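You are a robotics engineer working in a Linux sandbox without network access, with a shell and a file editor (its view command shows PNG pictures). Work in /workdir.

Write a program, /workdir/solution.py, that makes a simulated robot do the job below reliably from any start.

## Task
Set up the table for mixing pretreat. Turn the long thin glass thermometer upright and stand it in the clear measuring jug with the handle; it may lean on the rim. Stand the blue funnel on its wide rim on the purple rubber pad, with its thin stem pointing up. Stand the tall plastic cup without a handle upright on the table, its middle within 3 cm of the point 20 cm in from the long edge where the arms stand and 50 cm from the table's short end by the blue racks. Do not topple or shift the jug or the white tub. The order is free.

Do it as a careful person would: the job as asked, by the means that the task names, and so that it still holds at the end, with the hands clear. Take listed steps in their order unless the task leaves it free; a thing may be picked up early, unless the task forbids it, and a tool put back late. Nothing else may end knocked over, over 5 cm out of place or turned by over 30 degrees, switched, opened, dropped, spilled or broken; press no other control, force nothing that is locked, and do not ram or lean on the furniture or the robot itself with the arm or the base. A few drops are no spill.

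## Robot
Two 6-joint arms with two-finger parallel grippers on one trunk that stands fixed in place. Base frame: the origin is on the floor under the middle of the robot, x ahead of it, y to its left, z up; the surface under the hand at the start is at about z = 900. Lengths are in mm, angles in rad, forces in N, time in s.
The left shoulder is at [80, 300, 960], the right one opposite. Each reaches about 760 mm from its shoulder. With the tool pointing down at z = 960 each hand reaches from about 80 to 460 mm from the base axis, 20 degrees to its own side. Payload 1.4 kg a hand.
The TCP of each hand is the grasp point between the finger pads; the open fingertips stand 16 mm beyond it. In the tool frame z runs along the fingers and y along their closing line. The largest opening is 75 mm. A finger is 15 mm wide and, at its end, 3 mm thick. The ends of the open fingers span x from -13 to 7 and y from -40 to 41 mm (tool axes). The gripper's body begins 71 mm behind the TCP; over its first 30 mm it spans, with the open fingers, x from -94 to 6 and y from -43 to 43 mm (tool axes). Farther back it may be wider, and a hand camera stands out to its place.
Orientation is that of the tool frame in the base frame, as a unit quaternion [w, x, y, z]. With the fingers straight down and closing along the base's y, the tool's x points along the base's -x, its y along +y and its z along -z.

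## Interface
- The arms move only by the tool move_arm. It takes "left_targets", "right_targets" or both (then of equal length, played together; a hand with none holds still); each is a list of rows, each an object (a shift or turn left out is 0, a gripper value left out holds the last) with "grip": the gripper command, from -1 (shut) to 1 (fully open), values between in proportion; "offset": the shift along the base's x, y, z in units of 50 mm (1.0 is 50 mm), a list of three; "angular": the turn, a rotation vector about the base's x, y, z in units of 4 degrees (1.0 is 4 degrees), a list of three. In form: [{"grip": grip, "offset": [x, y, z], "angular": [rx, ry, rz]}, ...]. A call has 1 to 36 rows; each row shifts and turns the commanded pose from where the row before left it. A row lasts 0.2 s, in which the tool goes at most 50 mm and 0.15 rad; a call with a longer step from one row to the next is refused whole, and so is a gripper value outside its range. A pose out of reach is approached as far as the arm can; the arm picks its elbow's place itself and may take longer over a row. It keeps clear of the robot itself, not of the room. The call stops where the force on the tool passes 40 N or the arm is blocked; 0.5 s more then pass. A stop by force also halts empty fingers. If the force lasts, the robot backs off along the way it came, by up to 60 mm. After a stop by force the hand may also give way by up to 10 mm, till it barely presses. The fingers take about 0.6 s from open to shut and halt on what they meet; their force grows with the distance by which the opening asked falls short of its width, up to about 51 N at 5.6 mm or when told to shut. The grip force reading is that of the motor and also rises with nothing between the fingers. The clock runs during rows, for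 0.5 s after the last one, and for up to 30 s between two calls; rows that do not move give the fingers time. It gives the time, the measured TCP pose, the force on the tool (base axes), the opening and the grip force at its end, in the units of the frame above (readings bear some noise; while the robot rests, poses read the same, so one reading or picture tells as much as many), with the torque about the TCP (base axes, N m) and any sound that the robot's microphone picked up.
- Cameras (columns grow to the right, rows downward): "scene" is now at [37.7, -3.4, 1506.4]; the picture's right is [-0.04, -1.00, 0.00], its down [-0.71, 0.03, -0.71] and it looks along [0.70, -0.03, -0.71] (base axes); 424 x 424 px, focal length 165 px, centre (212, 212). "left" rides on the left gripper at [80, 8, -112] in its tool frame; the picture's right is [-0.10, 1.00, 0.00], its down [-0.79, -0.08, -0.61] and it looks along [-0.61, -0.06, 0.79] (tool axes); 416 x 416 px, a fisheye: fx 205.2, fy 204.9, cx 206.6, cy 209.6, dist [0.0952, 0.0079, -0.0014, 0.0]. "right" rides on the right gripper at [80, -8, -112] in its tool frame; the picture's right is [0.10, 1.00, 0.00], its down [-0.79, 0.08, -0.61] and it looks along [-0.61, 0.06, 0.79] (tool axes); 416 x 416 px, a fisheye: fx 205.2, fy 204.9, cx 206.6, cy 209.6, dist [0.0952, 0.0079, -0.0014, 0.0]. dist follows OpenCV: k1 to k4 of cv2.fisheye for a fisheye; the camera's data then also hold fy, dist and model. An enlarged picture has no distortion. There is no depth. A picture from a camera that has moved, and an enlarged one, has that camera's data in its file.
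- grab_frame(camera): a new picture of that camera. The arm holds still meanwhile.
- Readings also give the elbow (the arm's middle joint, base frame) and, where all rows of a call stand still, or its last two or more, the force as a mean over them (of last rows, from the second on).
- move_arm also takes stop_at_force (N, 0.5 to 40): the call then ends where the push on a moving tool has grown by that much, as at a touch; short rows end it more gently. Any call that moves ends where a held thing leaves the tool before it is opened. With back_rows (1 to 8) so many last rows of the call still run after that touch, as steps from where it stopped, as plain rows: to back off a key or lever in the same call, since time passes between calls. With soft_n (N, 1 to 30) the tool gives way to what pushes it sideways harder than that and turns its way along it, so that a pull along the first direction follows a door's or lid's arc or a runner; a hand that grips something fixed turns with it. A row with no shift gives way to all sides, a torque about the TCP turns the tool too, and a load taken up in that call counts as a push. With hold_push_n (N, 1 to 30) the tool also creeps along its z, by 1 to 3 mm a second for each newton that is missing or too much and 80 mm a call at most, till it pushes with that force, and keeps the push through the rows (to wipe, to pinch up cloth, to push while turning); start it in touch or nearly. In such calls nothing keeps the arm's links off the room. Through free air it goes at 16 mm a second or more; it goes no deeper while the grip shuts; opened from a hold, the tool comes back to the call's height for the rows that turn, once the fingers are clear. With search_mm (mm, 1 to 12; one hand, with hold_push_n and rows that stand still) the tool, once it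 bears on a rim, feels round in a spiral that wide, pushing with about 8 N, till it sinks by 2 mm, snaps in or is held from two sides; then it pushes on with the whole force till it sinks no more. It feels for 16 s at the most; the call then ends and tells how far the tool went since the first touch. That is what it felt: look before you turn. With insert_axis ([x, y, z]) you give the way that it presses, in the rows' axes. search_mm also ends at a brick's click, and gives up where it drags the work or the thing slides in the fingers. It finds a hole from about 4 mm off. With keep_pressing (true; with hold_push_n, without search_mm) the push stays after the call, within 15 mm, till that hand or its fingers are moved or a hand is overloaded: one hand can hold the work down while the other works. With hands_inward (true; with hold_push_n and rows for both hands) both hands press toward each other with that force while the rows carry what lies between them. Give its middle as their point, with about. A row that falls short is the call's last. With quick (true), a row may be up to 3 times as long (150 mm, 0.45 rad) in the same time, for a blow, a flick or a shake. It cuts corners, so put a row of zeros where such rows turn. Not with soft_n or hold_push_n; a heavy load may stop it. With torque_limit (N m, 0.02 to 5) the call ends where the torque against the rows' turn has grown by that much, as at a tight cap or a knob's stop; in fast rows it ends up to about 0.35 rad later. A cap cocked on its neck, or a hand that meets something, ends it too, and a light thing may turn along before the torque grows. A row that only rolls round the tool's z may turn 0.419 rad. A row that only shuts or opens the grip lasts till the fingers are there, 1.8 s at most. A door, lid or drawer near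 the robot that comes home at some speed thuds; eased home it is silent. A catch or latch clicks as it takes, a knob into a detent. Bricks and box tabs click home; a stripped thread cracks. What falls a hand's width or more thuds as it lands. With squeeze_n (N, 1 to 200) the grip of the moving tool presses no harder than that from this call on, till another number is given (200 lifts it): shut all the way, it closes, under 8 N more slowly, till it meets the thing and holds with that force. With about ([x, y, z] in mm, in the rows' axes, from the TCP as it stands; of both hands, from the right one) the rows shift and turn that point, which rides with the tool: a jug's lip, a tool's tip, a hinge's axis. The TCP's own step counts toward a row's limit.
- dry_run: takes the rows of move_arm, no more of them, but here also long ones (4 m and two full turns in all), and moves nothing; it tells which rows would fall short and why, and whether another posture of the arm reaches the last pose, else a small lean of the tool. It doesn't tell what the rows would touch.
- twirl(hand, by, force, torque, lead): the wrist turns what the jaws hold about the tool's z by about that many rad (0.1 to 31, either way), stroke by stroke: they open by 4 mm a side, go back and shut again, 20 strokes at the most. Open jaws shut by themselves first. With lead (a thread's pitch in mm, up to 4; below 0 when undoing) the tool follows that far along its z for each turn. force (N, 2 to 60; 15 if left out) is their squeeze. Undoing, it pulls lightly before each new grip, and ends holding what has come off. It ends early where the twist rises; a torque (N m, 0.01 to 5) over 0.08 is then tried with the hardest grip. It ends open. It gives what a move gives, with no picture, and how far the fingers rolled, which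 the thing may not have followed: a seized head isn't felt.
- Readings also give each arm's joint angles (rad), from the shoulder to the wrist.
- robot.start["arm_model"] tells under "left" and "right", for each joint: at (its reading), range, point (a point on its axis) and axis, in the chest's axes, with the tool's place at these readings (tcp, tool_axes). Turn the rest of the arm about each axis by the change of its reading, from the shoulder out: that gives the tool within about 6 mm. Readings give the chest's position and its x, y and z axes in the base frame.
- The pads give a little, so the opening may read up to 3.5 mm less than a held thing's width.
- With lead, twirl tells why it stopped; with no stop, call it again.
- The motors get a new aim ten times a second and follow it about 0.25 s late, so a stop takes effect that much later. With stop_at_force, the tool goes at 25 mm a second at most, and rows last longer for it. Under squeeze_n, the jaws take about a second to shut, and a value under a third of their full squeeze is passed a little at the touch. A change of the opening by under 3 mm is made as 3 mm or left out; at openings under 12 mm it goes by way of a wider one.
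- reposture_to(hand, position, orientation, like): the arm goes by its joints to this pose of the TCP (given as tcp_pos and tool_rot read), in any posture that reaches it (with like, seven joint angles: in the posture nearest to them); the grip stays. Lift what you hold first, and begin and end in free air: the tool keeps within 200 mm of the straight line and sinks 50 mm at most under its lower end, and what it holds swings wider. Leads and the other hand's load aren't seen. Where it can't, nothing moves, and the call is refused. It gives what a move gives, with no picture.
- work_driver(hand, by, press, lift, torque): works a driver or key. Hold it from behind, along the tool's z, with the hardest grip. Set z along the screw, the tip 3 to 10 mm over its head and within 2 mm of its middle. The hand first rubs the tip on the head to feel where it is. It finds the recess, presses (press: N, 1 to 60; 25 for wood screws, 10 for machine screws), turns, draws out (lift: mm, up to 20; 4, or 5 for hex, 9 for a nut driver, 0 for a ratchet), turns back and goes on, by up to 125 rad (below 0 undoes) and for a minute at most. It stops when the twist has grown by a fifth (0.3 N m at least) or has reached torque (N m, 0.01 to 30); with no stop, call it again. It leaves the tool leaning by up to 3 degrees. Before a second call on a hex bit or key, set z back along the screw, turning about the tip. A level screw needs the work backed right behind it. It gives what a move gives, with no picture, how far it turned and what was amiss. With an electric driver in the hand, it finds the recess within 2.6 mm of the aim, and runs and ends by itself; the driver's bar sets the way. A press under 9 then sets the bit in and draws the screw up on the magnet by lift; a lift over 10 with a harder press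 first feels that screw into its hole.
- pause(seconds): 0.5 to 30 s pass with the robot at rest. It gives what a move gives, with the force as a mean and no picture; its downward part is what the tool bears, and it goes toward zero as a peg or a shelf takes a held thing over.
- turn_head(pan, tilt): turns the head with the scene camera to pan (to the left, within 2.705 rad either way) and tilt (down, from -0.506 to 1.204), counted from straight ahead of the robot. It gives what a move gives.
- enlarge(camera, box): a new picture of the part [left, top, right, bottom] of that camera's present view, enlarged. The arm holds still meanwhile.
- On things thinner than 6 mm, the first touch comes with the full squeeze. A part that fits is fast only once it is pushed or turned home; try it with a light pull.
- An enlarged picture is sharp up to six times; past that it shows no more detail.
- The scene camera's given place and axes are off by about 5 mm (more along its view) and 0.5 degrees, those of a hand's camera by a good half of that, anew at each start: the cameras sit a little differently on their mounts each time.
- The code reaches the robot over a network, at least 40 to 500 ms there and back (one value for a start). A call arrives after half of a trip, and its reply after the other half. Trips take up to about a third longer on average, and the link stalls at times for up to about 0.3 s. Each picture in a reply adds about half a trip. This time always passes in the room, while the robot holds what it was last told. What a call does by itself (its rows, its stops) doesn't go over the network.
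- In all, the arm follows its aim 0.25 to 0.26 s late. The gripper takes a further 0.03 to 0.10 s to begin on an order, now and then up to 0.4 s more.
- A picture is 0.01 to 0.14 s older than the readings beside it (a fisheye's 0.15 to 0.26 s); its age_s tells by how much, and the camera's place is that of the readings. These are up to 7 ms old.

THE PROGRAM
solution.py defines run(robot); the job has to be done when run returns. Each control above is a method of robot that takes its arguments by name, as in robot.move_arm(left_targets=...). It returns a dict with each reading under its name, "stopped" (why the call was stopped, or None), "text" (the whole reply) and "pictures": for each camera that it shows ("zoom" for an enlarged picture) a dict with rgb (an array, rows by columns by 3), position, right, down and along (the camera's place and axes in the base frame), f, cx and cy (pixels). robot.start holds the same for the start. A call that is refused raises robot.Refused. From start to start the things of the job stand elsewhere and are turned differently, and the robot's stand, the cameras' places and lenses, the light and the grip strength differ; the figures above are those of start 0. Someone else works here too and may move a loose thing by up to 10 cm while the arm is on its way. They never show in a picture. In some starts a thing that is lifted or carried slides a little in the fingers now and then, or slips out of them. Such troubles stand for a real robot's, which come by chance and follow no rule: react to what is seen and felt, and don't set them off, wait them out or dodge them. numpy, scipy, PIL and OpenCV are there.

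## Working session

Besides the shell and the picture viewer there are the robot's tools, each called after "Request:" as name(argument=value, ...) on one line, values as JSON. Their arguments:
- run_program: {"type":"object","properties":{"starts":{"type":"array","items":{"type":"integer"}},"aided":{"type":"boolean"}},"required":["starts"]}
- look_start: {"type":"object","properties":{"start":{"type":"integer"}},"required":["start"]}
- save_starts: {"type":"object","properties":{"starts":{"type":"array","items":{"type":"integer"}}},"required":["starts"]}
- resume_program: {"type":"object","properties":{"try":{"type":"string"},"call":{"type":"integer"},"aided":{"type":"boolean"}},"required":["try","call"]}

Start 0 reads:
clock: 0.0
left_tcp_pos: [305.6, 300.1, 1033.4]
left_tool_rot: [0.002, 0.0, 1.0, -0.003]
left_contact_force: [-1.3, 0.1, -0.2]
left_torque: [-0.01, 0.03, 0.0]
left_width: 75.0
left_gripper_force: 0.1
left_joint angles: [-0.005, 0.082, 0.0, 1.525, 1.531, 1.566, -0.005]
left_elbow: [102.0, 300.2, 1223.0]
right_tcp_pos: [237.2, -463.3, 1034.7]
right_tool_rot: [0.001, -0.002, 1.0, -0.004]
right_contact_force: [0.3, -0.4, 0.1]
right_torque: [-0.05, 0.02, 0.0]
right_width: 75.0
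right_gripper_force: 0.1
right_joint angles: [-0.632, 0.024, 0.0, 1.583, 1.529, 1.576, -0.635]
right_elbow: [81.0, -315.9, 1224.0]
chest position: [-0.1, -0.0, 960.1]
chest axes: [[1.0, 0.0, 0.0], [0.0, 1.0, 0.0], [0.0, 0.0, 1.0]]
head pan, tilt: [-0.04, 0.787]
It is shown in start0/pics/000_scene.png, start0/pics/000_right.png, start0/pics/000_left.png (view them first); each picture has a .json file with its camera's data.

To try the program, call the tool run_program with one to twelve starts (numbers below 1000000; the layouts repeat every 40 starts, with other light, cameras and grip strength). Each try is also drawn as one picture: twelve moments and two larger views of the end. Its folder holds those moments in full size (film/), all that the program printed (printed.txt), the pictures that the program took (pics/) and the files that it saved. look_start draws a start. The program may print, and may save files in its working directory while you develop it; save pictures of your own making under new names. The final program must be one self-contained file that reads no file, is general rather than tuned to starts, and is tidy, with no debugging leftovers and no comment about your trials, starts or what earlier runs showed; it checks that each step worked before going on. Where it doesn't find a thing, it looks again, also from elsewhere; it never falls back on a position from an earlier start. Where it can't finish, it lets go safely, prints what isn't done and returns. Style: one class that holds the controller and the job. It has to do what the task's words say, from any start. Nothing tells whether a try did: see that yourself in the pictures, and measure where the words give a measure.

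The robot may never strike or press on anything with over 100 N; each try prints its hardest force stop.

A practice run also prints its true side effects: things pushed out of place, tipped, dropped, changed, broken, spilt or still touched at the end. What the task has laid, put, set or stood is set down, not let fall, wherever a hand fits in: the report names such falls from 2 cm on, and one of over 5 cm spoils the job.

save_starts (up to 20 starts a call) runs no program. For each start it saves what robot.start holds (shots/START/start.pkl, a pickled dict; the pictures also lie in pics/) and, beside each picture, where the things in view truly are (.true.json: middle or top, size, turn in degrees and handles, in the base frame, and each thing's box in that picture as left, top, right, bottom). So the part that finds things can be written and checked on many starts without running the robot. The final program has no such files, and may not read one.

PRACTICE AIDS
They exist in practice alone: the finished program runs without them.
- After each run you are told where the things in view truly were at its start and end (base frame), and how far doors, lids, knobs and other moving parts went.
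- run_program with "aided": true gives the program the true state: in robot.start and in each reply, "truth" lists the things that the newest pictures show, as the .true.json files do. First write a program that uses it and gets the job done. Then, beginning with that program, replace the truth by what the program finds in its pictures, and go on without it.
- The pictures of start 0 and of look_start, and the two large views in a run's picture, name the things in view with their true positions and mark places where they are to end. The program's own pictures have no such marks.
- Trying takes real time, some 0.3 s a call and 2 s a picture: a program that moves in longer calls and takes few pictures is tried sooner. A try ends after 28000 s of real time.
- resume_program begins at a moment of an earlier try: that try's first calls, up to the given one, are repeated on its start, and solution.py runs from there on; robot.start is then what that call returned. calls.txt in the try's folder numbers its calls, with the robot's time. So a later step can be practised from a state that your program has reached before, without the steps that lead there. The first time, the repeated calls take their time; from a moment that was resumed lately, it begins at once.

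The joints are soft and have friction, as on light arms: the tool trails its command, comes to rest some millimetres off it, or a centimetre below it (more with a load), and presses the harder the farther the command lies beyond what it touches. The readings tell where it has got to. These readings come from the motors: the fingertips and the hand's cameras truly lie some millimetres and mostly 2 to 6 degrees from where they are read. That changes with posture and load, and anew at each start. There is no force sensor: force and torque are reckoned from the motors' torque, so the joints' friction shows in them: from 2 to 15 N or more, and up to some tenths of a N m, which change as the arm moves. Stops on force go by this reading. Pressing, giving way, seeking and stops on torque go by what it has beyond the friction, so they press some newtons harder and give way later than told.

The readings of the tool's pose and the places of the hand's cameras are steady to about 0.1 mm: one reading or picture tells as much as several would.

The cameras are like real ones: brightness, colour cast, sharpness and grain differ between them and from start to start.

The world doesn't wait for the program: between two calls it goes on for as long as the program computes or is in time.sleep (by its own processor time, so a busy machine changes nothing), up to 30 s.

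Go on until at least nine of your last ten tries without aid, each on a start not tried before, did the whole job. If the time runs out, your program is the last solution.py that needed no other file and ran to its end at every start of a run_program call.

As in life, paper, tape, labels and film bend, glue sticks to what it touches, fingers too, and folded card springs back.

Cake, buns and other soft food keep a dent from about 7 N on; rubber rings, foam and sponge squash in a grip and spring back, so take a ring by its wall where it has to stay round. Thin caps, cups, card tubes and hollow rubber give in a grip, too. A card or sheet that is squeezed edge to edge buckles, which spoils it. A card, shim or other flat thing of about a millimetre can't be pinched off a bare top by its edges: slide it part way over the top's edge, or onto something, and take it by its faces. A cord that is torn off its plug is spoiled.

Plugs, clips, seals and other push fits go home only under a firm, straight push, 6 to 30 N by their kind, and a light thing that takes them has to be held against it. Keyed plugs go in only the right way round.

```bash
cd /workdir; ls -laR . | head -50; cat start0/pics/*.json; nproc; python3 -c "import cv2, scipy, numpy; print(cv2.__version__, scipy.__version__, numpy.__version__)"; python3 --version
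```

```text
.:
total 16
drwxr-xr-x  4 agent agent 4096 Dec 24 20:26 .
drwxr-xr-x 22 root  root  4096 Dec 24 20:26 ..
drwxr-xr-x  2 agent agent 4096 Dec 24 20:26 pics
drwxr-xr-x  3 agent agent 4096 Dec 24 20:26 start0

./pics:
total 8
drwxr-xr-x 2 agent agent 4096 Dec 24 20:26 .
drwxr-xr-x 4 agent agent 4096 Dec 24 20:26 ..

./start0:
total 12
drwxr-xr-x 3 agent agent 4096 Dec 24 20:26 .
drwxr-xr-x 4 agent agent 4096 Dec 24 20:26 ..
drwxr-xr-x 2 agent agent 4096 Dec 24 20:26 pics

./start0/pics:
total 788
drwxr-xr-x 2 agent agent   4096 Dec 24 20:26 .
drwxr-xr-x 3 agent agent   4096 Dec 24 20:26 ..
-rw-r--r-- 1 agent agent    269 Jan  1  1970 000_left.json
-rw-r--r-- 1 agent agent 247544 Jan  1  1970 000_left.png
-rw-r--r-- 1 agent agent    269 Jan  1  1970 000_right.json
-rw-r--r-- 1 agent agent 242853 Jan  1  1970 000_right.png
-rw-r--r-- 1 agent agent    195 Jan  1  1970 000_scene.json
-rw-r--r-- 1 agent agent 289038 Jan  1  1970 000_scene.png
{"position": [225.1, 309.0, 1144.4], "right": [0.0981, 0.9952, -0.0053], "down": [0.7842, -0.074, 0.616], "along": [0.6127, -0.0646, -0.7877], "f": 205.2, "cx": 206.6, "cy": 209.6, "fy": 204.9, "dist": [0.0952, 0.0079, -0.0014, 0.0], "model": "fisheye", "age_s": 0.226}{"position": [156.2, -471.1, 1146.3], "right": [-0.1015, 0.9948, -0.0082], "down": [0.7853, 0.0852, 0.6132], "along": [0.6107, 0.0557, -0.7899], "f": 205.2, "cx": 206.6, "cy": 209.6, "fy": 204.9, "dist": [0.0952, 0.0079, -0.0014, 0.0], "model": "fisheye", "age_s": 0.2}{"position": [37.7, -3.4, 1506.4], "right": [-0.0407, -0.9992, 0.0], "down": [-0.7082, 0.0288, -0.7055], "along": [0.7049, -0.0287, -0.7087], "f": 165.0, "cx": 212.0, "cy": 212.0, "age_s": 0.049}2
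4.12.0 1.16.1 2.3.5
Python 3.13.15
```

View /workdir/start0/pics/000_scene.png

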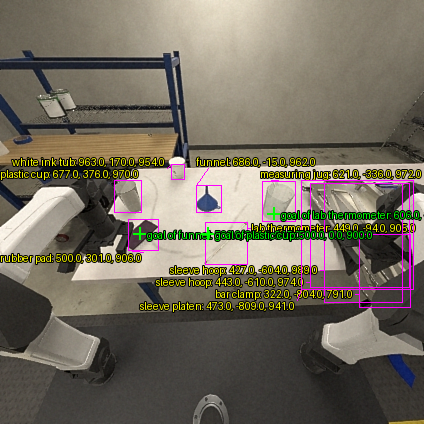

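View /workdir/start0/pics/000_right.png

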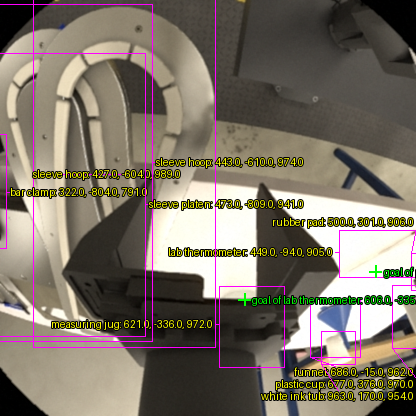

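View /workdir/start0/pics/000_left.png

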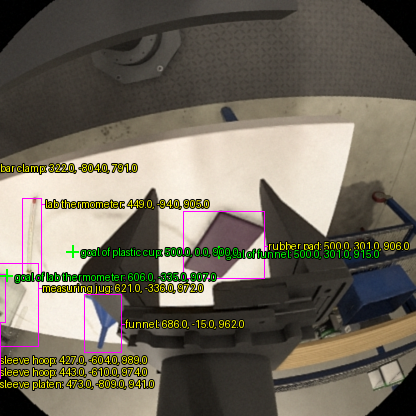

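Request:
save_starts(starts=[0,1,2,3,4,5,6,7,8,9,10,11,12,13,14,15,16,17,18,19])

```text
shots/0: start.pkl, pics/000_scene.true.json, pics/000_right.true.json, pics/000_left.true.json
shots/1: start.pkl, pics/000_scene.true.json, pics/000_right.true.json, pics/000_left.true.json
shots/2: start.pkl, pics/000_scene.true.json, pics/000_right.true.json, pics/000_left.true.json
shots/3: start.pkl, pics/000_scene.true.json, pics/000_right.true.json, pics/000_left.true.json
shots/4: start.pkl, pics/000_scene.true.json, pics/000_right.true.json, pics/000_left.true.json
shots/5: start.pkl, pics/000_scene.true.json, pics/000_right.true.json, pics/000_left.true.json
shots/6: start.pkl, pics/000_scene.true.json, pics/000_right.true.json, pics/000_left.true.json
shots/7: start.pkl, pics/000_scene.true.json, pics/000_right.true.json, pics/000_left.true.json
shots/8: start.pkl, pics/000_scene.true.json, pics/000_right.true.json, pics/000_left.true.json
shots/9: start.pkl, pics/000_scene.true.json, pics/000_right.true.json, pics/000_left.true.json
shots/10: start.pkl, pics/000_scene.true.json, pics/000_right.true.json, pics/000_left.true.json
shots/11: start.pkl, pics/000_scene.true.json, pics/000_right.true.json, pics/000_left.true.json
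shots/12: start.pkl, pics/000_scene.true.json, pics/000_right.true.json, pics/000_left.true.json
shots/13: start.pkl, pics/000_scene.true.json, pics/000_right.true.json, pics/000_left.true.json
shots/14: start.pkl, pics/000_scene.true.json, pics/000_right.true.json, pics/000_left.true.json
shots/15: start.pkl, pics/000_scene.true.json, pics/000_right.true.json, pics/000_left.true.json
shots/16: start.pkl, pics/000_scene.true.json, pics/000_right.true.json, pics/000_left.true.json
shots/17: start.pkl, pics/000_scene.true.json, pics/000_right.true.json, pics/000_left.true.json
shots/18: start.pkl, pics/000_scene.true.json, pics/000_right.true.json, pics/000_left.true.json
shots/19: start.pkl, pics/000_scene.true.json, pics/000_right.true.json, pics/000_left.true.json
```

Request:
look_start(start=1)

```text
clock: 0.0
left_tcp_pos: [306.6, 300.7, 885.0]
left_tool_rot: [0.003, 0.004, 1.0, 0.004]
left_contact_force: [-0.3, -0.7, -0.8]
left_torque: [0.01, -0.01, 0.01]
left_width: 75.0
left_gripper_force: 0.1
left_joint angles: [0.003, 0.136, 0.0, 2.063, 0.935, 1.58, -0.003]
left_elbow: [116.1, 300.0, 1222.2]
right_tcp_pos: [308.0, -299.8, 884.5]
right_tool_rot: [0.005, -0.004, 1.0, -0.003]
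right_contact_force: [0.4, 1.2, 0.4]
right_torque: [-0.04, -0.02, -0.02]
right_width: 75.0
right_gripper_force: 0.0
right_joint angles: [0.005, 0.138, 0.0, 2.065, 0.93, 1.576, -0.003]
right_elbow: [116.1, -300.0, 1220.9]
chest position: [-0.2, 0.1, 960.0]
chest axes: [[1.0, 0.0, 0.0], [0.0, 1.0, 0.0], [0.0, 0.0, 1.0]]
head pan, tilt: [-0.091, 0.709]
pictures: runs/002_start1/pics/000_scene.png, runs/002_start1/pics/000_right.png, runs/002_start1/pics/000_left.png
```

Request:
save_starts(starts=[20,21,22,23,24,25,26,27,28,29,30,31,32,33,34,35,36,37,38,39])

```text
shots/20: start.pkl, pics/000_scene.true.json, pics/000_right.true.json, pics/000_left.true.json
shots/21: start.pkl, pics/000_scene.true.json, pics/000_right.true.json, pics/000_left.true.json
shots/22: start.pkl, pics/000_scene.true.json, pics/000_right.true.json, pics/000_left.true.json
shots/23: start.pkl, pics/000_scene.true.json, pics/000_right.true.json, pics/000_left.true.json
shots/24: start.pkl, pics/000_scene.true.json, pics/000_right.true.json, pics/000_left.true.json
shots/25: start.pkl, pics/000_scene.true.json, pics/000_right.true.json, pics/000_left.true.json
shots/26: start.pkl, pics/000_scene.true.json, pics/000_right.true.json, pics/000_left.true.json
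shots/27: start.pkl, pics/000_scene.true.json, pics/000_right.true.json, pics/000_left.true.json
shots/28: start.pkl, pics/000_scene.true.json, pics/000_right.true.json, pics/000_left.true.json
shots/29: start.pkl, pics/000_scene.true.json, pics/000_right.true.json, pics/000_left.true.json
shots/30: start.pkl, pics/000_scene.true.json, pics/000_right.true.json, pics/000_left.true.json
shots/31: start.pkl, pics/000_scene.true.json, pics/000_right.true.json, pics/000_left.true.json
shots/32: start.pkl, pics/000_scene.true.json, pics/000_right.true.json, pics/000_left.true.json
shots/33: start.pkl, pics/000_scene.true.json, pics/000_right.true.json, pics/000_left.true.json
shots/34: start.pkl, pics/000_scene.true.json, pics/000_right.true.json, pics/000_left.true.json
shots/35: start.pkl, pics/000_scene.true.json, pics/000_right.true.json, pics/000_left.true.json
shots/36: start.pkl, pics/000_scene.true.json, pics/000_right.true.json, pics/000_left.true.json
shots/37: start.pkl, pics/000_scene.true.json, pics/000_right.true.json, pics/000_left.true.json
shots/38: start.pkl, pics/000_scene.true.json, pics/000_right.true.json, pics/000_left.true.json
shots/39: start.pkl, pics/000_scene.true.json, pics/000_right.true.json, pics/000_left.true.json
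```

```bash
cd /workdir; ls -R shots/0; cat shots/0/pics/000_scene.true.json; echo; cat shots/1/pics/000_scene.true.json; python3 -c "
import pickle
d=pickle.load(open('shots/0/start.pkl','rb'))
for k,v in d.items():
    if k=='pictures':
        for c,p in v.items(): print(c,{a:(b if a!='rgb' else b.shape) for a,b in p.items()})
    else: print(k,repr(v))
"
```

```text
shots/0:
pics
start.pkl

shots/0/pics:
000_left.json
000_left.png
000_left.true.json
000_right.json
000_right.png
000_right.true.json
000_scene.json
000_scene.png
000_scene.true.json
{"time_s": 0.0, "things": [{"name": "lab thermometer", "centre": [449.0, -94.0, 905.0], "size": [300.0, 11.0, 11.0], "yaw": -45.0, "tilt": 0, "foot_top_z": [900.0, 911.0], "box": [205, 222, 247, 264]}, {"name": "measuring jug", "centre": [621.0, -336.0, 972.0], "size": [173.0, 120.0, 145.0], "yaw": -3.0, "tilt": 0, "foot_top_z": [900.0, 1045.0], "handles": [[701.0, -340.0, 980.0]], "box": [262, 181, 295, 221]}, {"name": "funnel", "centre": [686.0, -15.0, 962.0], "size": [135.0, 115.0, 125.0], "yaw": -116.0, "tilt": 0, "foot_top_z": [900.0, 1025.0], "box": [196, 185, 221, 212]}, {"name": "rubber pad", "centre": [500.0, 301.0, 906.0], "size": [150.0, 85.0, 12.0], "yaw": 146.0, "tilt": 0, "foot_top_z": [900.0, 912.0], "box": [128, 219, 158, 250]}, {"name": "plastic cup", "centre": [677.0, 376.0, 970.0], "size": [98.0, 96.0, 140.0], "yaw": -126.0, "tilt": 0, "foot_top_z": [900.0, 1040.0], "box": [114, 180, 141, 212]}, {"name": "white table far end", "top": [680.0, -20.0, 900.0], "size": [680.0, 840.0], "yaw": 0.0}, {"name": "white ink tub", "centre": [963.0, 170.0, 954.0], "size": [88.0, 88.0, 107.0], "yaw": -148.0, "tilt": 0, "foot_top_z": [900.0, 1007.0], "box": [171, 164, 184, 179]}, {"name": "sleeve hoop", "centre": [427.0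, -604.0, 989.0], "size": [630.0, 150.0, 12.0], "yaw": -16.0, "tilt": 0, "foot_top_z": [983.0, 994.0], "box": [324, 183, 402, 302]}, {"name": "sleeve hoop", "centre": [443.0, -610.0, 974.0], "size": [630.0, 150.0, 12.0], "yaw": 0.0, "tilt": 0, "foot_top_z": [968.0, 979.0], "box": [310, 183, 409, 287]}, {"name": "bar clamp", "centre": [322.0, -804.0, 791.0], "size": [154.0, 54.0, 502.0], "yaw": 0.0, "tilt": 0, "foot_top_z": [540.0, 1042.0], "box": [359, 234, 410, 307]}, {"name": "sleeve platen", "centre": [473.0, -809.0, 941.0], "size": [690.0, 564.0, 83.0], "yaw": 0.0, "tilt": 0, "foot_top_z": [900.0, 983.0], "box": [301, 180, 413, 289]}]}
{"time_s": 0.0, "things": [{"name": "lab thermometer", "centre": [433.0, -57.0, 905.0], "size": [300.0, 11.0, 11.0], "yaw": -91.0, "tilt": 0, "foot_top_z": [900.0, 911.0], "box": [171, 267, 260, 276]}, {"name": "measuring jug", "centre": [575.0, -323.0, 972.0], "size": [173.0, 120.0, 145.0], "yaw": -55.0, "tilt": 0, "foot_top_z": [900.0, 1045.0], "handles": [[622.0, -389.0, 980.0]], "box": [264, 199, 304, 248]}, {"name": "funnel", "centre": [743.0, 10.0, 962.0], "size": [135.0, 115.0, 125.0], "yaw": 103.0, "tilt": 0, "foot_top_z": [900.0, 1025.0], "box": [178, 188, 208, 221]}, {"name": "rubber pad", "centre": [491.0, 287.0, 906.0], "size": [150.0, 85.0, 12.0], "yaw": -82.0, "tilt": 0, "foot_top_z": [900.0, 912.0], "box": [89, 251, 137, 278]}, {"name": "plastic cup", "centre": [678.0, 287.0, 970.0], "size": [98.0, 96.0, 140.0], "yaw": 92.0, "tilt": 0, "foot_top_z": [900.0, 1040.0], "box": [101, 192, 134, 233]}, {"name": "white table far end", "top": [780.0, -120.0, 900.0], "size": [680.0, 840.0], "yaw": 0.0}, {"name": "white ink tub", "centre": [951.0, 19.0, 954.0], "size": [88.0, 88.0, 107.0], "yaw": 156.0, "tilt": 0, "foot_top_z": [900.0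, 1007.0], "box": [181, 172, 198, 190]}]}stopped None
text 'clock: 0.0\nleft_tcp_pos: [305.6, 300.1, 1033.4]\nleft_tool_rot: [0.002, 0.0, 1.0, -0.003]\nleft_contact_force: [-1.3, 0.1, -0.2]\nleft_torque: [-0.01, 0.03, 0.0]\nleft_width: 75.0\nleft_gripper_force: 0.1\nleft_joint angles: [-0.005, 0.082, 0.0, 1.525, 1.531, 1.566, -0.005]\nleft_elbow: [102.0, 300.2, 1223.0]\nright_tcp_pos: [237.2, -463.3, 1034.7]\nright_tool_rot: [0.001, -0.002, 1.0, -0.004]\nright_contact_force: [0.3, -0.4, 0.1]\nright_torque: [-0.05, 0.02, 0.0]\nright_width: 75.0\nright_gripper_force: 0.1\nright_joint angles: [-0.632, 0.024, 0.0, 1.583, 1.529, 1.576, -0.635]\nright_elbow: [81.0, -315.9, 1224.0]\nchest position: [-0.1, -0.0, 960.1]\nchest axes: [[1.0, 0.0, 0.0], [0.0, 1.0, 0.0], [0.0, 0.0, 1.0]]\nhead pan, tilt: [-0.04, 0.787]'
clock 0.0
left_tcp_pos [305.6, 300.1, 1033.4]
left_tool_rot [0.002, 0.0, 1.0, -0.003]
left_contact_force [-1.3, 0.1, -0.2]
left_torque [-0.01, 0.03, 0.0]
left_width 75.0
left_gripper_force 0.1
left_joint angles [-0.005, 0.082, 0.0, 1.525, 1.531, 1.566, -0.005]
left_elbow [102.0, 300.2, 1223.0]
right_tcp_pos [237.2, -463.3, 1034.7]
right_tool_rot [0.001, -0.002, 1.0, -0.004]
right_contact_force [0.3, -0.4, 0.1]
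right_torque [-0.05, 0.02, 0.0]
right_width 75.0
right_gripper_force 0.1
right_joint angles [-0.632, 0.024, 0.0, 1.583, 1.529, 1.576, -0.635]
right_elbow [81.0, -315.9, 1224.0]
chest position [-0.1, -0.0, 960.1]
chest axes [[1.0, 0.0, 0.0], [0.0, 1.0, 0.0], [0.0, 0.0, 1.0]]
head pan, tilt [-0.04, 0.787]
scene {'position': array([  37.7,   -3.4, 1506.4]), 'right': array([-0.0407, -0.9992,  0.    ]), 'down': array([-0.7082,  0.0288, -0.7055]), 'along': array([ 0.7049, -0.0287, -0.7087]), 'f': 165.0, 'cx': 212.0, 'cy': 212.0, 'age_s': 0.049, 'rgb': (424, 424, 3)}
right {'position': array([ 156.2, -471.1, 1146.3]), 'right': array([-0.1015,  0.9948, -0.0082]), 'down': array([0.7853, 0.0852, 0.6132]), 'along': array([ 0.6107,  0.0557, -0.7899]), 'f': 205.2, 'cx': 206.6, 'cy': 209.6, 'fy': 204.9, 'dist': array([ 0.0952,  0.0079, -0.0014,  0.    ]), 'model': 'fisheye', 'age_s': 0.2, 'rgb': (416, 416, 3)}
left {'position': array([ 225.1,  309. , 1144.4]), 'right': array([ 0.0981,  0.9952, -0.0053]), 'down': array([ 0.7842, -0.074 ,  0.616 ]), 'along': array([ 0.6127, -0.0646, -0.7877]), 'f': 205.2, 'cx': 206.6, 'cy': 209.6, 'fy': 204.9, 'dist': array([ 0.0952,  0.0079, -0.0014,  0.    ]), 'model': 'fisheye', 'age_s': 0.226, 'rgb': (416, 416, 3)}
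arm_model {'left': {'at': [-0.00471, 0.08255, 0.0, 1.52507, 1.5303, 1.56486, -0.00524], 'range': [[-2.58309, 3.01942], [-1.53589, 2.05949], [0.0, 0.0], [0.03491, 3.05433], [-1.53589, 1.53589], [0.03491, 3.10669], [-2.05949, 2.05949]], 'point': [[60.0, 300.0, -40.9], [80.0, 300.1, 0.0], [80.0, 300.1, 0.0], [101.8, 300.2, 263.1], [348.8, 301.3, 314.1], [388.6, 301.6, 240.2], [349.2, 301.2, 204.8]], 'axis': [[0.0, 0.0, -1.0], [-0.0048, 1.0, 0.0], [0.0, 0.0, 0.0], [-0.0048, 1.0, 0.0], [-0.0048, 1.0, 0.0], [1.0, 0.0048, 0.0038], [-0.0038, 0.0058, 1.0]], 'slides': [False, False, False, False, False, False, False], 'tcp': [305.7, 300.4, 73.6], 'tool_axes': [[-1.0, 0.0005, -0.0038], [0.0005, 1.0, -0.0058], [0.0038, -0.0058, -1.0]]}, 'right': {'at': [-0.63163, 0.02409, 0.0, 1.58266, 1.52873, 1.57638, -0.63582], 'range': [[-2.58309, 3.01942], [-1.53589, 2.05949], [0.0, 0.0], [0.03491, 3.05433], [-1.53589, 1.53589], [0.03491, 3.10669], [-2.05949, 2.05949]], 'point': [[60.0, -300.0, -40.9], [76.2, -311.8, 0.0], [76.2, -311.8, 0.0], [81.3, -315.6, 263.9], [280.7, -461.4, 315.1], [312.9, -485.0, 241.3], [281.1, -462.0, 205.8]], 'axis': [[0.0, 0.0, 1.0], [0.5904, 0.8071, 0.0], [0.0, 0.0, 0.0], [0.5904, 0.8071, 0.0], [0.5904, 0.8071, 0.0], [-0.8071, 0.5904, -0.0061], [0.0016, -0.0081, -1.0]], 'slides': [False, False, False, False, False, False, False], 'tcp': [237.3, -463.2, 74.7], 'tool_axes': [[-1.0, -0.0042, -0.0015], [-0.0041, 1.0, -0.0081], [0.0016, -0.0081, -1.0]]}}
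```

View /workdir/runs/002_start1/pics/000_scene.png

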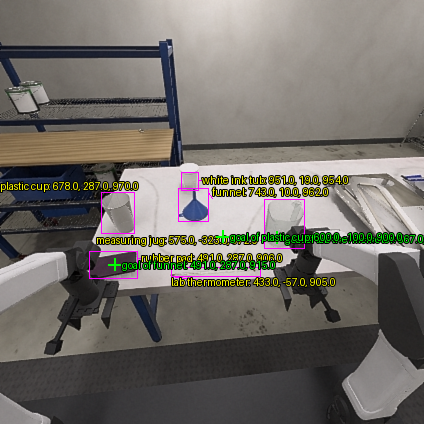

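```bash
cd /workdir; cat > tab.py <<'E'
import json,pickle,numpy as np
for s in range(40):
    T={}
    for c in ('scene','left','right'):
        for t in json.load(open(f'shots/{s}/pics/000_{c}.true.json'))['things']: T.setdefault(t['name'],t)
    d=pickle.load(open(f'shots/{s}/start.pkl','rb'))
    o=f'{s:2d} '
    for n in ('lab thermometer','measuring jug','funnel','rubber pad','plastic cup','white ink tub'):
        t=T.get(n)
        o+= f"{n.split()[-1][:4]} {t['centre'][0]:4.0f},{t['centre'][1]:4.0f},{t['yaw']:4.0f}{'T' if t['tilt'] else ''}| " if t else 'none |'
    t=T.get('white table far end'); o+=f"{t['top']} {t['yaw']}" if t else ''
    print(o)
print()
for s in range(40):
    d=pickle.load(open(f'shots/{s}/start.pkl','rb'))
    T={}
    for c in ('scene','left','right'):
        for t in json.load(open(f'shots/{s}/pics/000_{c}.true.json'))['things']: T.setdefault(t['name'],t)
    print(s,d['left_tcp_pos'],d['right_tcp_pos'],d['head pan, tilt'],d['scene']['position'],d['scene']['f'],d['left']['f'], d['chest position'], [ (T[n]['size'],T[n]['tilt']) for n in ('funnel','plastic cup')] if s<5 else '', set((n,tuple(T[n]['size'])) for n in T)-globals().get('S',set()))
    S=globals().get('S',set())|set((n,tuple(T[n]['size'])) for n in T)
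E
python3 tab.py
python3 -c "
from PIL import Image
for k in range(4):
    W=Image.new('RGB',(424*4,424*3))
    for i in range(10):
        W.paste(Image.open(f'shots/{k*10+i}/pics/000_scene.png'),(424*(i%4),424*(i//4)))
    W.save(f'sheet{k}.png')
"
```

```text
 0 ther  449, -94, -45| jug  621,-336,  -3| funn  686, -15,-116| pad  500, 301, 146| cup  677, 376,-126| tub  963, 170,-148| [680.0, -20.0, 900.0] 0.0
 1 ther  433, -57, -91| jug  575,-323, -55| funn  743,  10, 103| pad  491, 287, -82| cup  678, 287,  92| tub  951,  19, 156| [780.0, -120.0, 900.0] 0.0
 2 ther  666,-251, 178| jug  452,-507, -53| funn  681,-100,  97| pad  541,  85, 104| cup  815, 185,  56| tub  920,-127,  86| [680.0, -220.0, 900.0] 0.0
 3 ther  425,  23,  78| jug  374,-219,   7| funn  583, 103,  93| pad  425, 329,-111| cup  669, 311,-103| tub  803, 178,  50| [680.0, 80.0, 900.0] 0.0
 4 ther  401,  24, -41| jug  418,-301, 174| funn  724,  66, -31| pad  550, 225,-104| cup  717, 353, -21| tub  800, 221, 170| [680.0, -20.0, 900.0] 0.0
 5 ther  418,-108, 126| jug  482,-472, -61| funn  616, -36,  59| pad  471, 150, -93| cup  651, 136, -76| tub  823, 131, -24| [730.0, -270.0, 900.0] 0.0
 6 ther  596, -27,  74| jug  588,-383,  30| funn  749, -37, -91| pad  523, 258,-151| cup  692, 328,-132| tub  991, 206,  52| [830.0, -70.0, 900.0] 0.0
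 7 ther  446,  36, 100| jug  455,-291,  15| funn  656, -71, 132| pad  453, 295,-178| cup  612, 260, -65| tub  846, 202,-139| [730.0, 30.0, 900.0] 0.0
 8 ther  436,  44, -96| jug  476,-279,  24| funn  592,  67,-132| pad  468, 299, -88| cup  691, 306,  -5| tub  826, 200, 177| [680.0, -20.0, 900.0] 0.0
 9 ther  470,   1,-102| jug  481,-322, -30| funn  599,   7,  96| pad  501, 227,  18| cup  715, 173, -13| tub  933,  44, 141| [730.0, -170.0, 900.0] 0.0
10 ther  523,  -5,-102| jug  549,-348,  50| funn  680,  41, -13| pad  542, 270,  46| cup  697, 187,-107| tub  955, 176, 102| [830.0, -70.0, 900.0] 0.0
11 ther  431,   5,  88| jug  377,-337,  18| funn  597, -20,  96| pad  397, 258,  79| cup  643, 285, -94| tub  687, 140,  62| [680.0, -20.0, 900.0] 0.0
12 ther  422,-136, -40| jug  415,-332,-178| funn  721, -90, -22| pad  381, 121,   3| cup  620, 261, -94| tub  815, 134,-163| [680.0, -20.0, 900.0] 0.0
13 ther  532, -48, -99| jug  392,-288, -65| funn  670,  63, 118| pad  469, 284, -12| cup  718, 253, -66| tub  860, 177, -11| [680.0, -20.0, 900.0] 0.0
14 ther  345,-148,-109| jug  491,-447, 162| funn  729,-138, -30| pad  476,  43,  86| cup  684, 185,-180| tub  838,  19,-173| [680.0, -120.0, 900.0] 0.0
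15 ther  469,  17,-121| jug  655,-335,  70| funn  788, -82,  58| pad  579, 265,  39| cup  746, 116, 175| tub 1025,  -9,  68| [680.0, -120.0, 900.0] 0.0
16 ther  464, -49,-117| jug  450,-296,-180| funn  653,  25, -43| pad  605, 318, -25| cup  797, 249,  58| tub  869,  26,  74| [730.0, 30.0, 900.0] 0.0
17 ther  507,-211,  78| jug  693,-313, 112| funn  710, -85,  41| pad  640, 201, -94| cup  797, 100,   0| tub 1040,-100, -23| [730.0, -170.0, 900.0] 0.0
18 ther  420,  -6,  32| jug  437,-333, 174| funn  667, -29,  85| pad  436, 292,  65| cup  628, 327,   3| tub  729, 126, 112| 
19 ther  474, -21, 128T| jug  509,-260,-157| funn  705, -36,  38| pad  527, 326, -84| cup  780, 225, 175| tub  937,  76, 176| [780.0, -20.0, 900.0] 0.0
20 ther  470, -44, 115| jug  505,-457,-134| funn  647,-135, -86| pad  430, 204,-112| cup  714, 119,  -5| tub  886,  42, 163| [730.0, -170.0, 900.0] 0.0
21 ther  442,  -6,  20| jug  460,-264, -32| funn  605, 178, 132| pad  428, 306,  85| cup  689, 353, 137| tub  776,  71, -90| [680.0, -70.0, 900.0] 0.0
22 ther  477, -67,-118| jug  547,-429,-144| funn  802,-131,  79| pad  477, 209, -57| cup  827, 170,  42| tub  977,  41,  60| [780.0, -220.0, 900.0] 0.0
23 ther  437,-204,-132| jug  501,-494,  -5| funn  830,-271,  62| pad  516, 132, -90| cup  796, 115,  32| tub 1006, -31,  98| [680.0, -220.0, 900.0] 0.0
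24 ther  463,   9,  77| jug  662,-335, -20| funn  645, -52,  96| pad  619, 329, -60| cup  797, 325,-170| tub  874, -20,-131| [780.0, -20.0, 900.0] 0.0
25 ther  440,  57,-119| jug  614,-260,  88| funn  751, -17,  68| pad  562, 292,-126| cup  766, 395,-133| tub  936,   2,  94| [680.0, -20.0, 900.0] 0.0
26 ther  478,  28, 107| jug  492,-340,-122| funn  683, -75,-106| pad  627, 180, 128| cup  831, 288, -80| tub  932, -11, -90| [780.0, -120.0, 900.0] 0.0
27 ther  421, -19,  50| jug  398,-258,-100| funn  666,-100,-111| pad  417, 231, -67| cup  625, 302,-130| tub  783, 144,  77| [680.0, -20.0, 900.0] 0.0
28 ther  491, -91,  48| jug  668,-318,   7| funn  796, -84, 141| pad  566, 330, 177| cup  708,  95,-114| tub  916, 133,-178| [730.0, -70.0, 900.0] 0.0
29 ther  537,  73, -38| jug  561,-325, 147| funn  770, 162,-102| pad  563, 322, -37| cup  772, 317, 156| tub  966, 225, 160| [830.0, -70.0, 900.0] 0.0
30 ther  511, 102, 157| jug  578,-228, 166| funn  746,  26,   1| pad  587, 327,  92| cup  758, 364, 134| tub  938,  -3,  79| [780.0, -20.0, 900.0] 0.0
31 ther  417,-101, 152| jug  498,-327, -51| funn  672,  65,-166| pad  366, 274, 174| cup  652, 266,  61| tub  854, 178, 160| [680.0, -120.0, 900.0] 0.0
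32 ther  477,-117,-154| jug  502,-343, 130| funn  566,  90, -25| pad  524, 304,  66| cup  672, 267,-103| tub  869,  -5,  67| [730.0, -120.0, 900.0] 0.0
33 ther  446, -18,-116| jug  617,-300, 121| funn  663,  77, -82| pad  571, 267,  87| cup  772, 386, -39| tub  994, 124,  84| [730.0, -20.0, 900.0] 0.0
34 ther  400, -70, 154| jug  519,-311,-174| funn  672,  13,-178| pad  549, 186, -40| cup  625, 337, -13| tub  880,  -6, -91| [680.0, -70.0, 900.0] 0.0
35 ther  586, -98, 108| jug  412,-348, 172| funn  737, -86, 168| pad  565, 282, 166| cup  726, 118,  87| tub  902,-142,  30| [680.0, -120.0, 900.0] 0.0
36 ther  483, -96, -68| jug  513,-383, 175| funn  702,  38, 162| pad  457, 188, -31| cup  668, 191,  16| tub  876, -84,  -3| [730.0, -170.0, 900.0] 0.0
37 ther  516,   0,-148| jug  574,-373, 119| funn  765,   2,-178| pad  505, 199,  43| cup  786, 141,  -7| tub  952, -15,  54| [780.0, -220.0, 900.0] 0.0
38 ther  465,-130,-136| jug  623,-346, -87| funn  672, -58, -76| pad  473, 273, -75| cup  719, 194,  91| tub  889,  -4,-144| [680.0, -70.0, 900.0] 0.0
39 ther  426, -34, -38| jug  482,-283, -77| funn  673,-111,-177| pad  443, 251,   5| cup  680, 265,-134| tub  931, -19,-146| [680.0, -20.0, 900.0] 0.0
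Traceback (most recent call last):
  File "/workdir/tab.py", line 19, in <module>
    print(s,d['left_tcp_pos'],d['right_tcp_pos'],d['head pan, tilt'],d['scene']['position'],d['scene']['f'],d['left']['f'], d['chest position'], [ (T[n]['size'],T[n]['tilt']) for n in ('funnel','plastic cup')] if s<5 else '', set((n,tuple(T[n]['size'])) for n in T)-globals().get('S',set()))
                                                                     ~^^^^^^^^^
KeyError: 'scene'
```

View /workdir/sheet0.png

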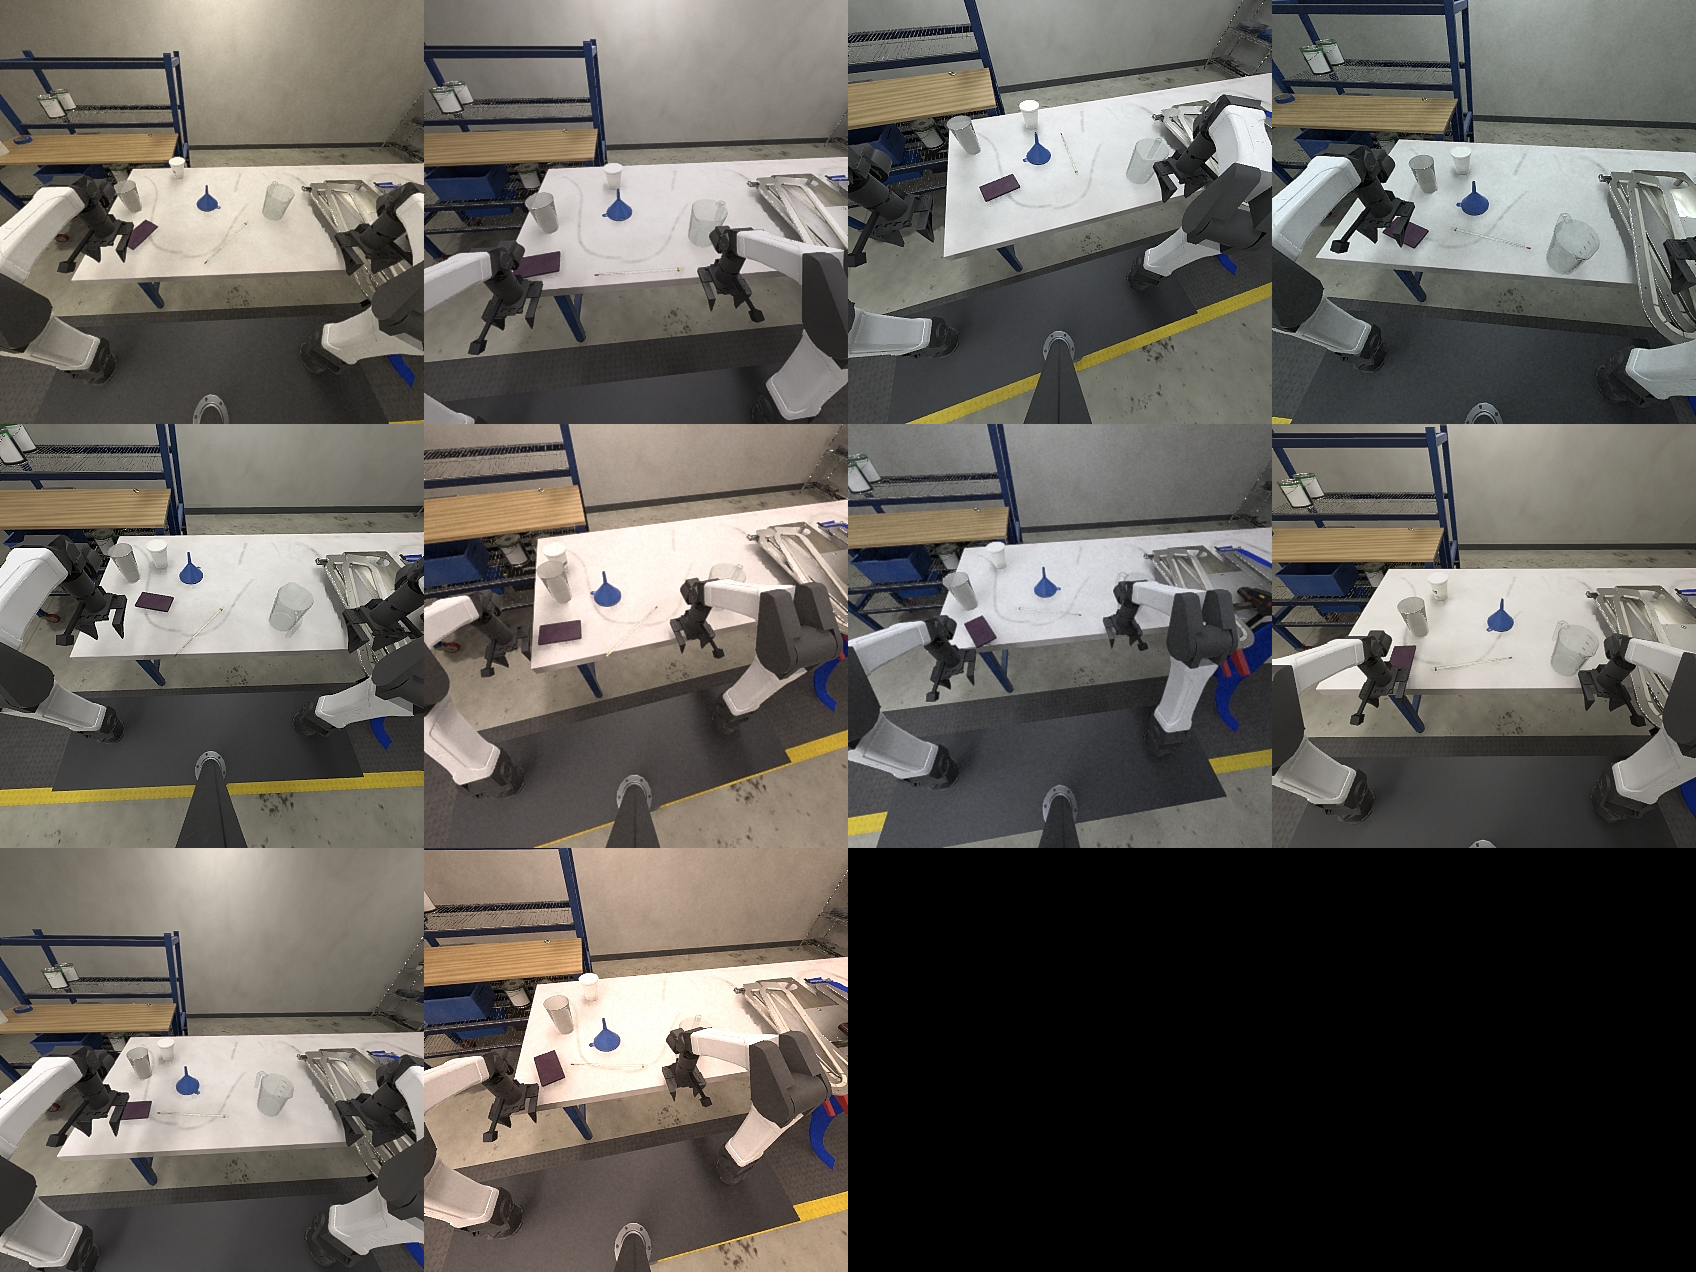

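```bash
cd /workdir; cat > tab.py <<'E'
import json,pickle,numpy as np
S=set()
for s in range(40):
    d=pickle.load(open(f'shots/{s}/start.pkl','rb'))
    T={}
    for c in ('scene','left','right'):
        for t in json.load(open(f'shots/{s}/pics/000_{c}.true.json'))['things']: T.setdefault(t['name'],t)
    P=d['pictures']
    N=set((n,tuple(T[n]['size'])) for n in T)
    print(s,d['left_tcp_pos'],d['right_tcp_pos'],d['head pan, tilt'],P['scene']['position'],P['scene']['f'],P['left']['f'], N-S if s else '')
    S|=N
E
python3 tab.py; cat shots/19/pics/000_scene.true.json | head -c 400
```

```text
0 [305.6, 300.1, 1033.4] [237.2, -463.3, 1034.7] [-0.04, 0.787] [  37.7   -3.4 1506.4] 165.0 205.2 
1 [306.6, 300.7, 885.0] [308.0, -299.8, 884.5] [-0.091, 0.709] [  41.    -7.8 1513.1] 206.8 205.2 set()
2 [305.6, 300.3, 1033.0] [238.0, -461.0, 1033.8] [-0.279, 1.019] [  21.7  -19.3 1488.5] 178.7 205.2 set()
{"time_s": 0.0, "things": [{"name": "lab thermometer", "centre": [474.0, -21.0, 905.0], "size": [300.0, 11.0, 11.0], "yaw": 128.0, "tilt": 9, "foot_top_z": [899.0, 912.0], "box": [175, 241, 237, 286]}, {"name": "measuring jug", "centre": [509.0, -260.0, 972.0], "size": [173.0, 120.0, 145.0], "yaw": -157.0, "tilt": 0, "foot_top_z": [900.0, 1045.0], "handles": [[434.0, -291.0, 980.0]], "box": [255, Traceback (most recent call last):
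  File "/workdir/tab.py", line 9, in <module>
    N=set((n,tuple(T[n]['size'])) for n in T)
  File "/workdir/tab.py", line 9, in <genexpr>
    N=set((n,tuple(T[n]['size'])) for n in T)
                   ~~~~^^^^^^^^
KeyError: 'size'
```

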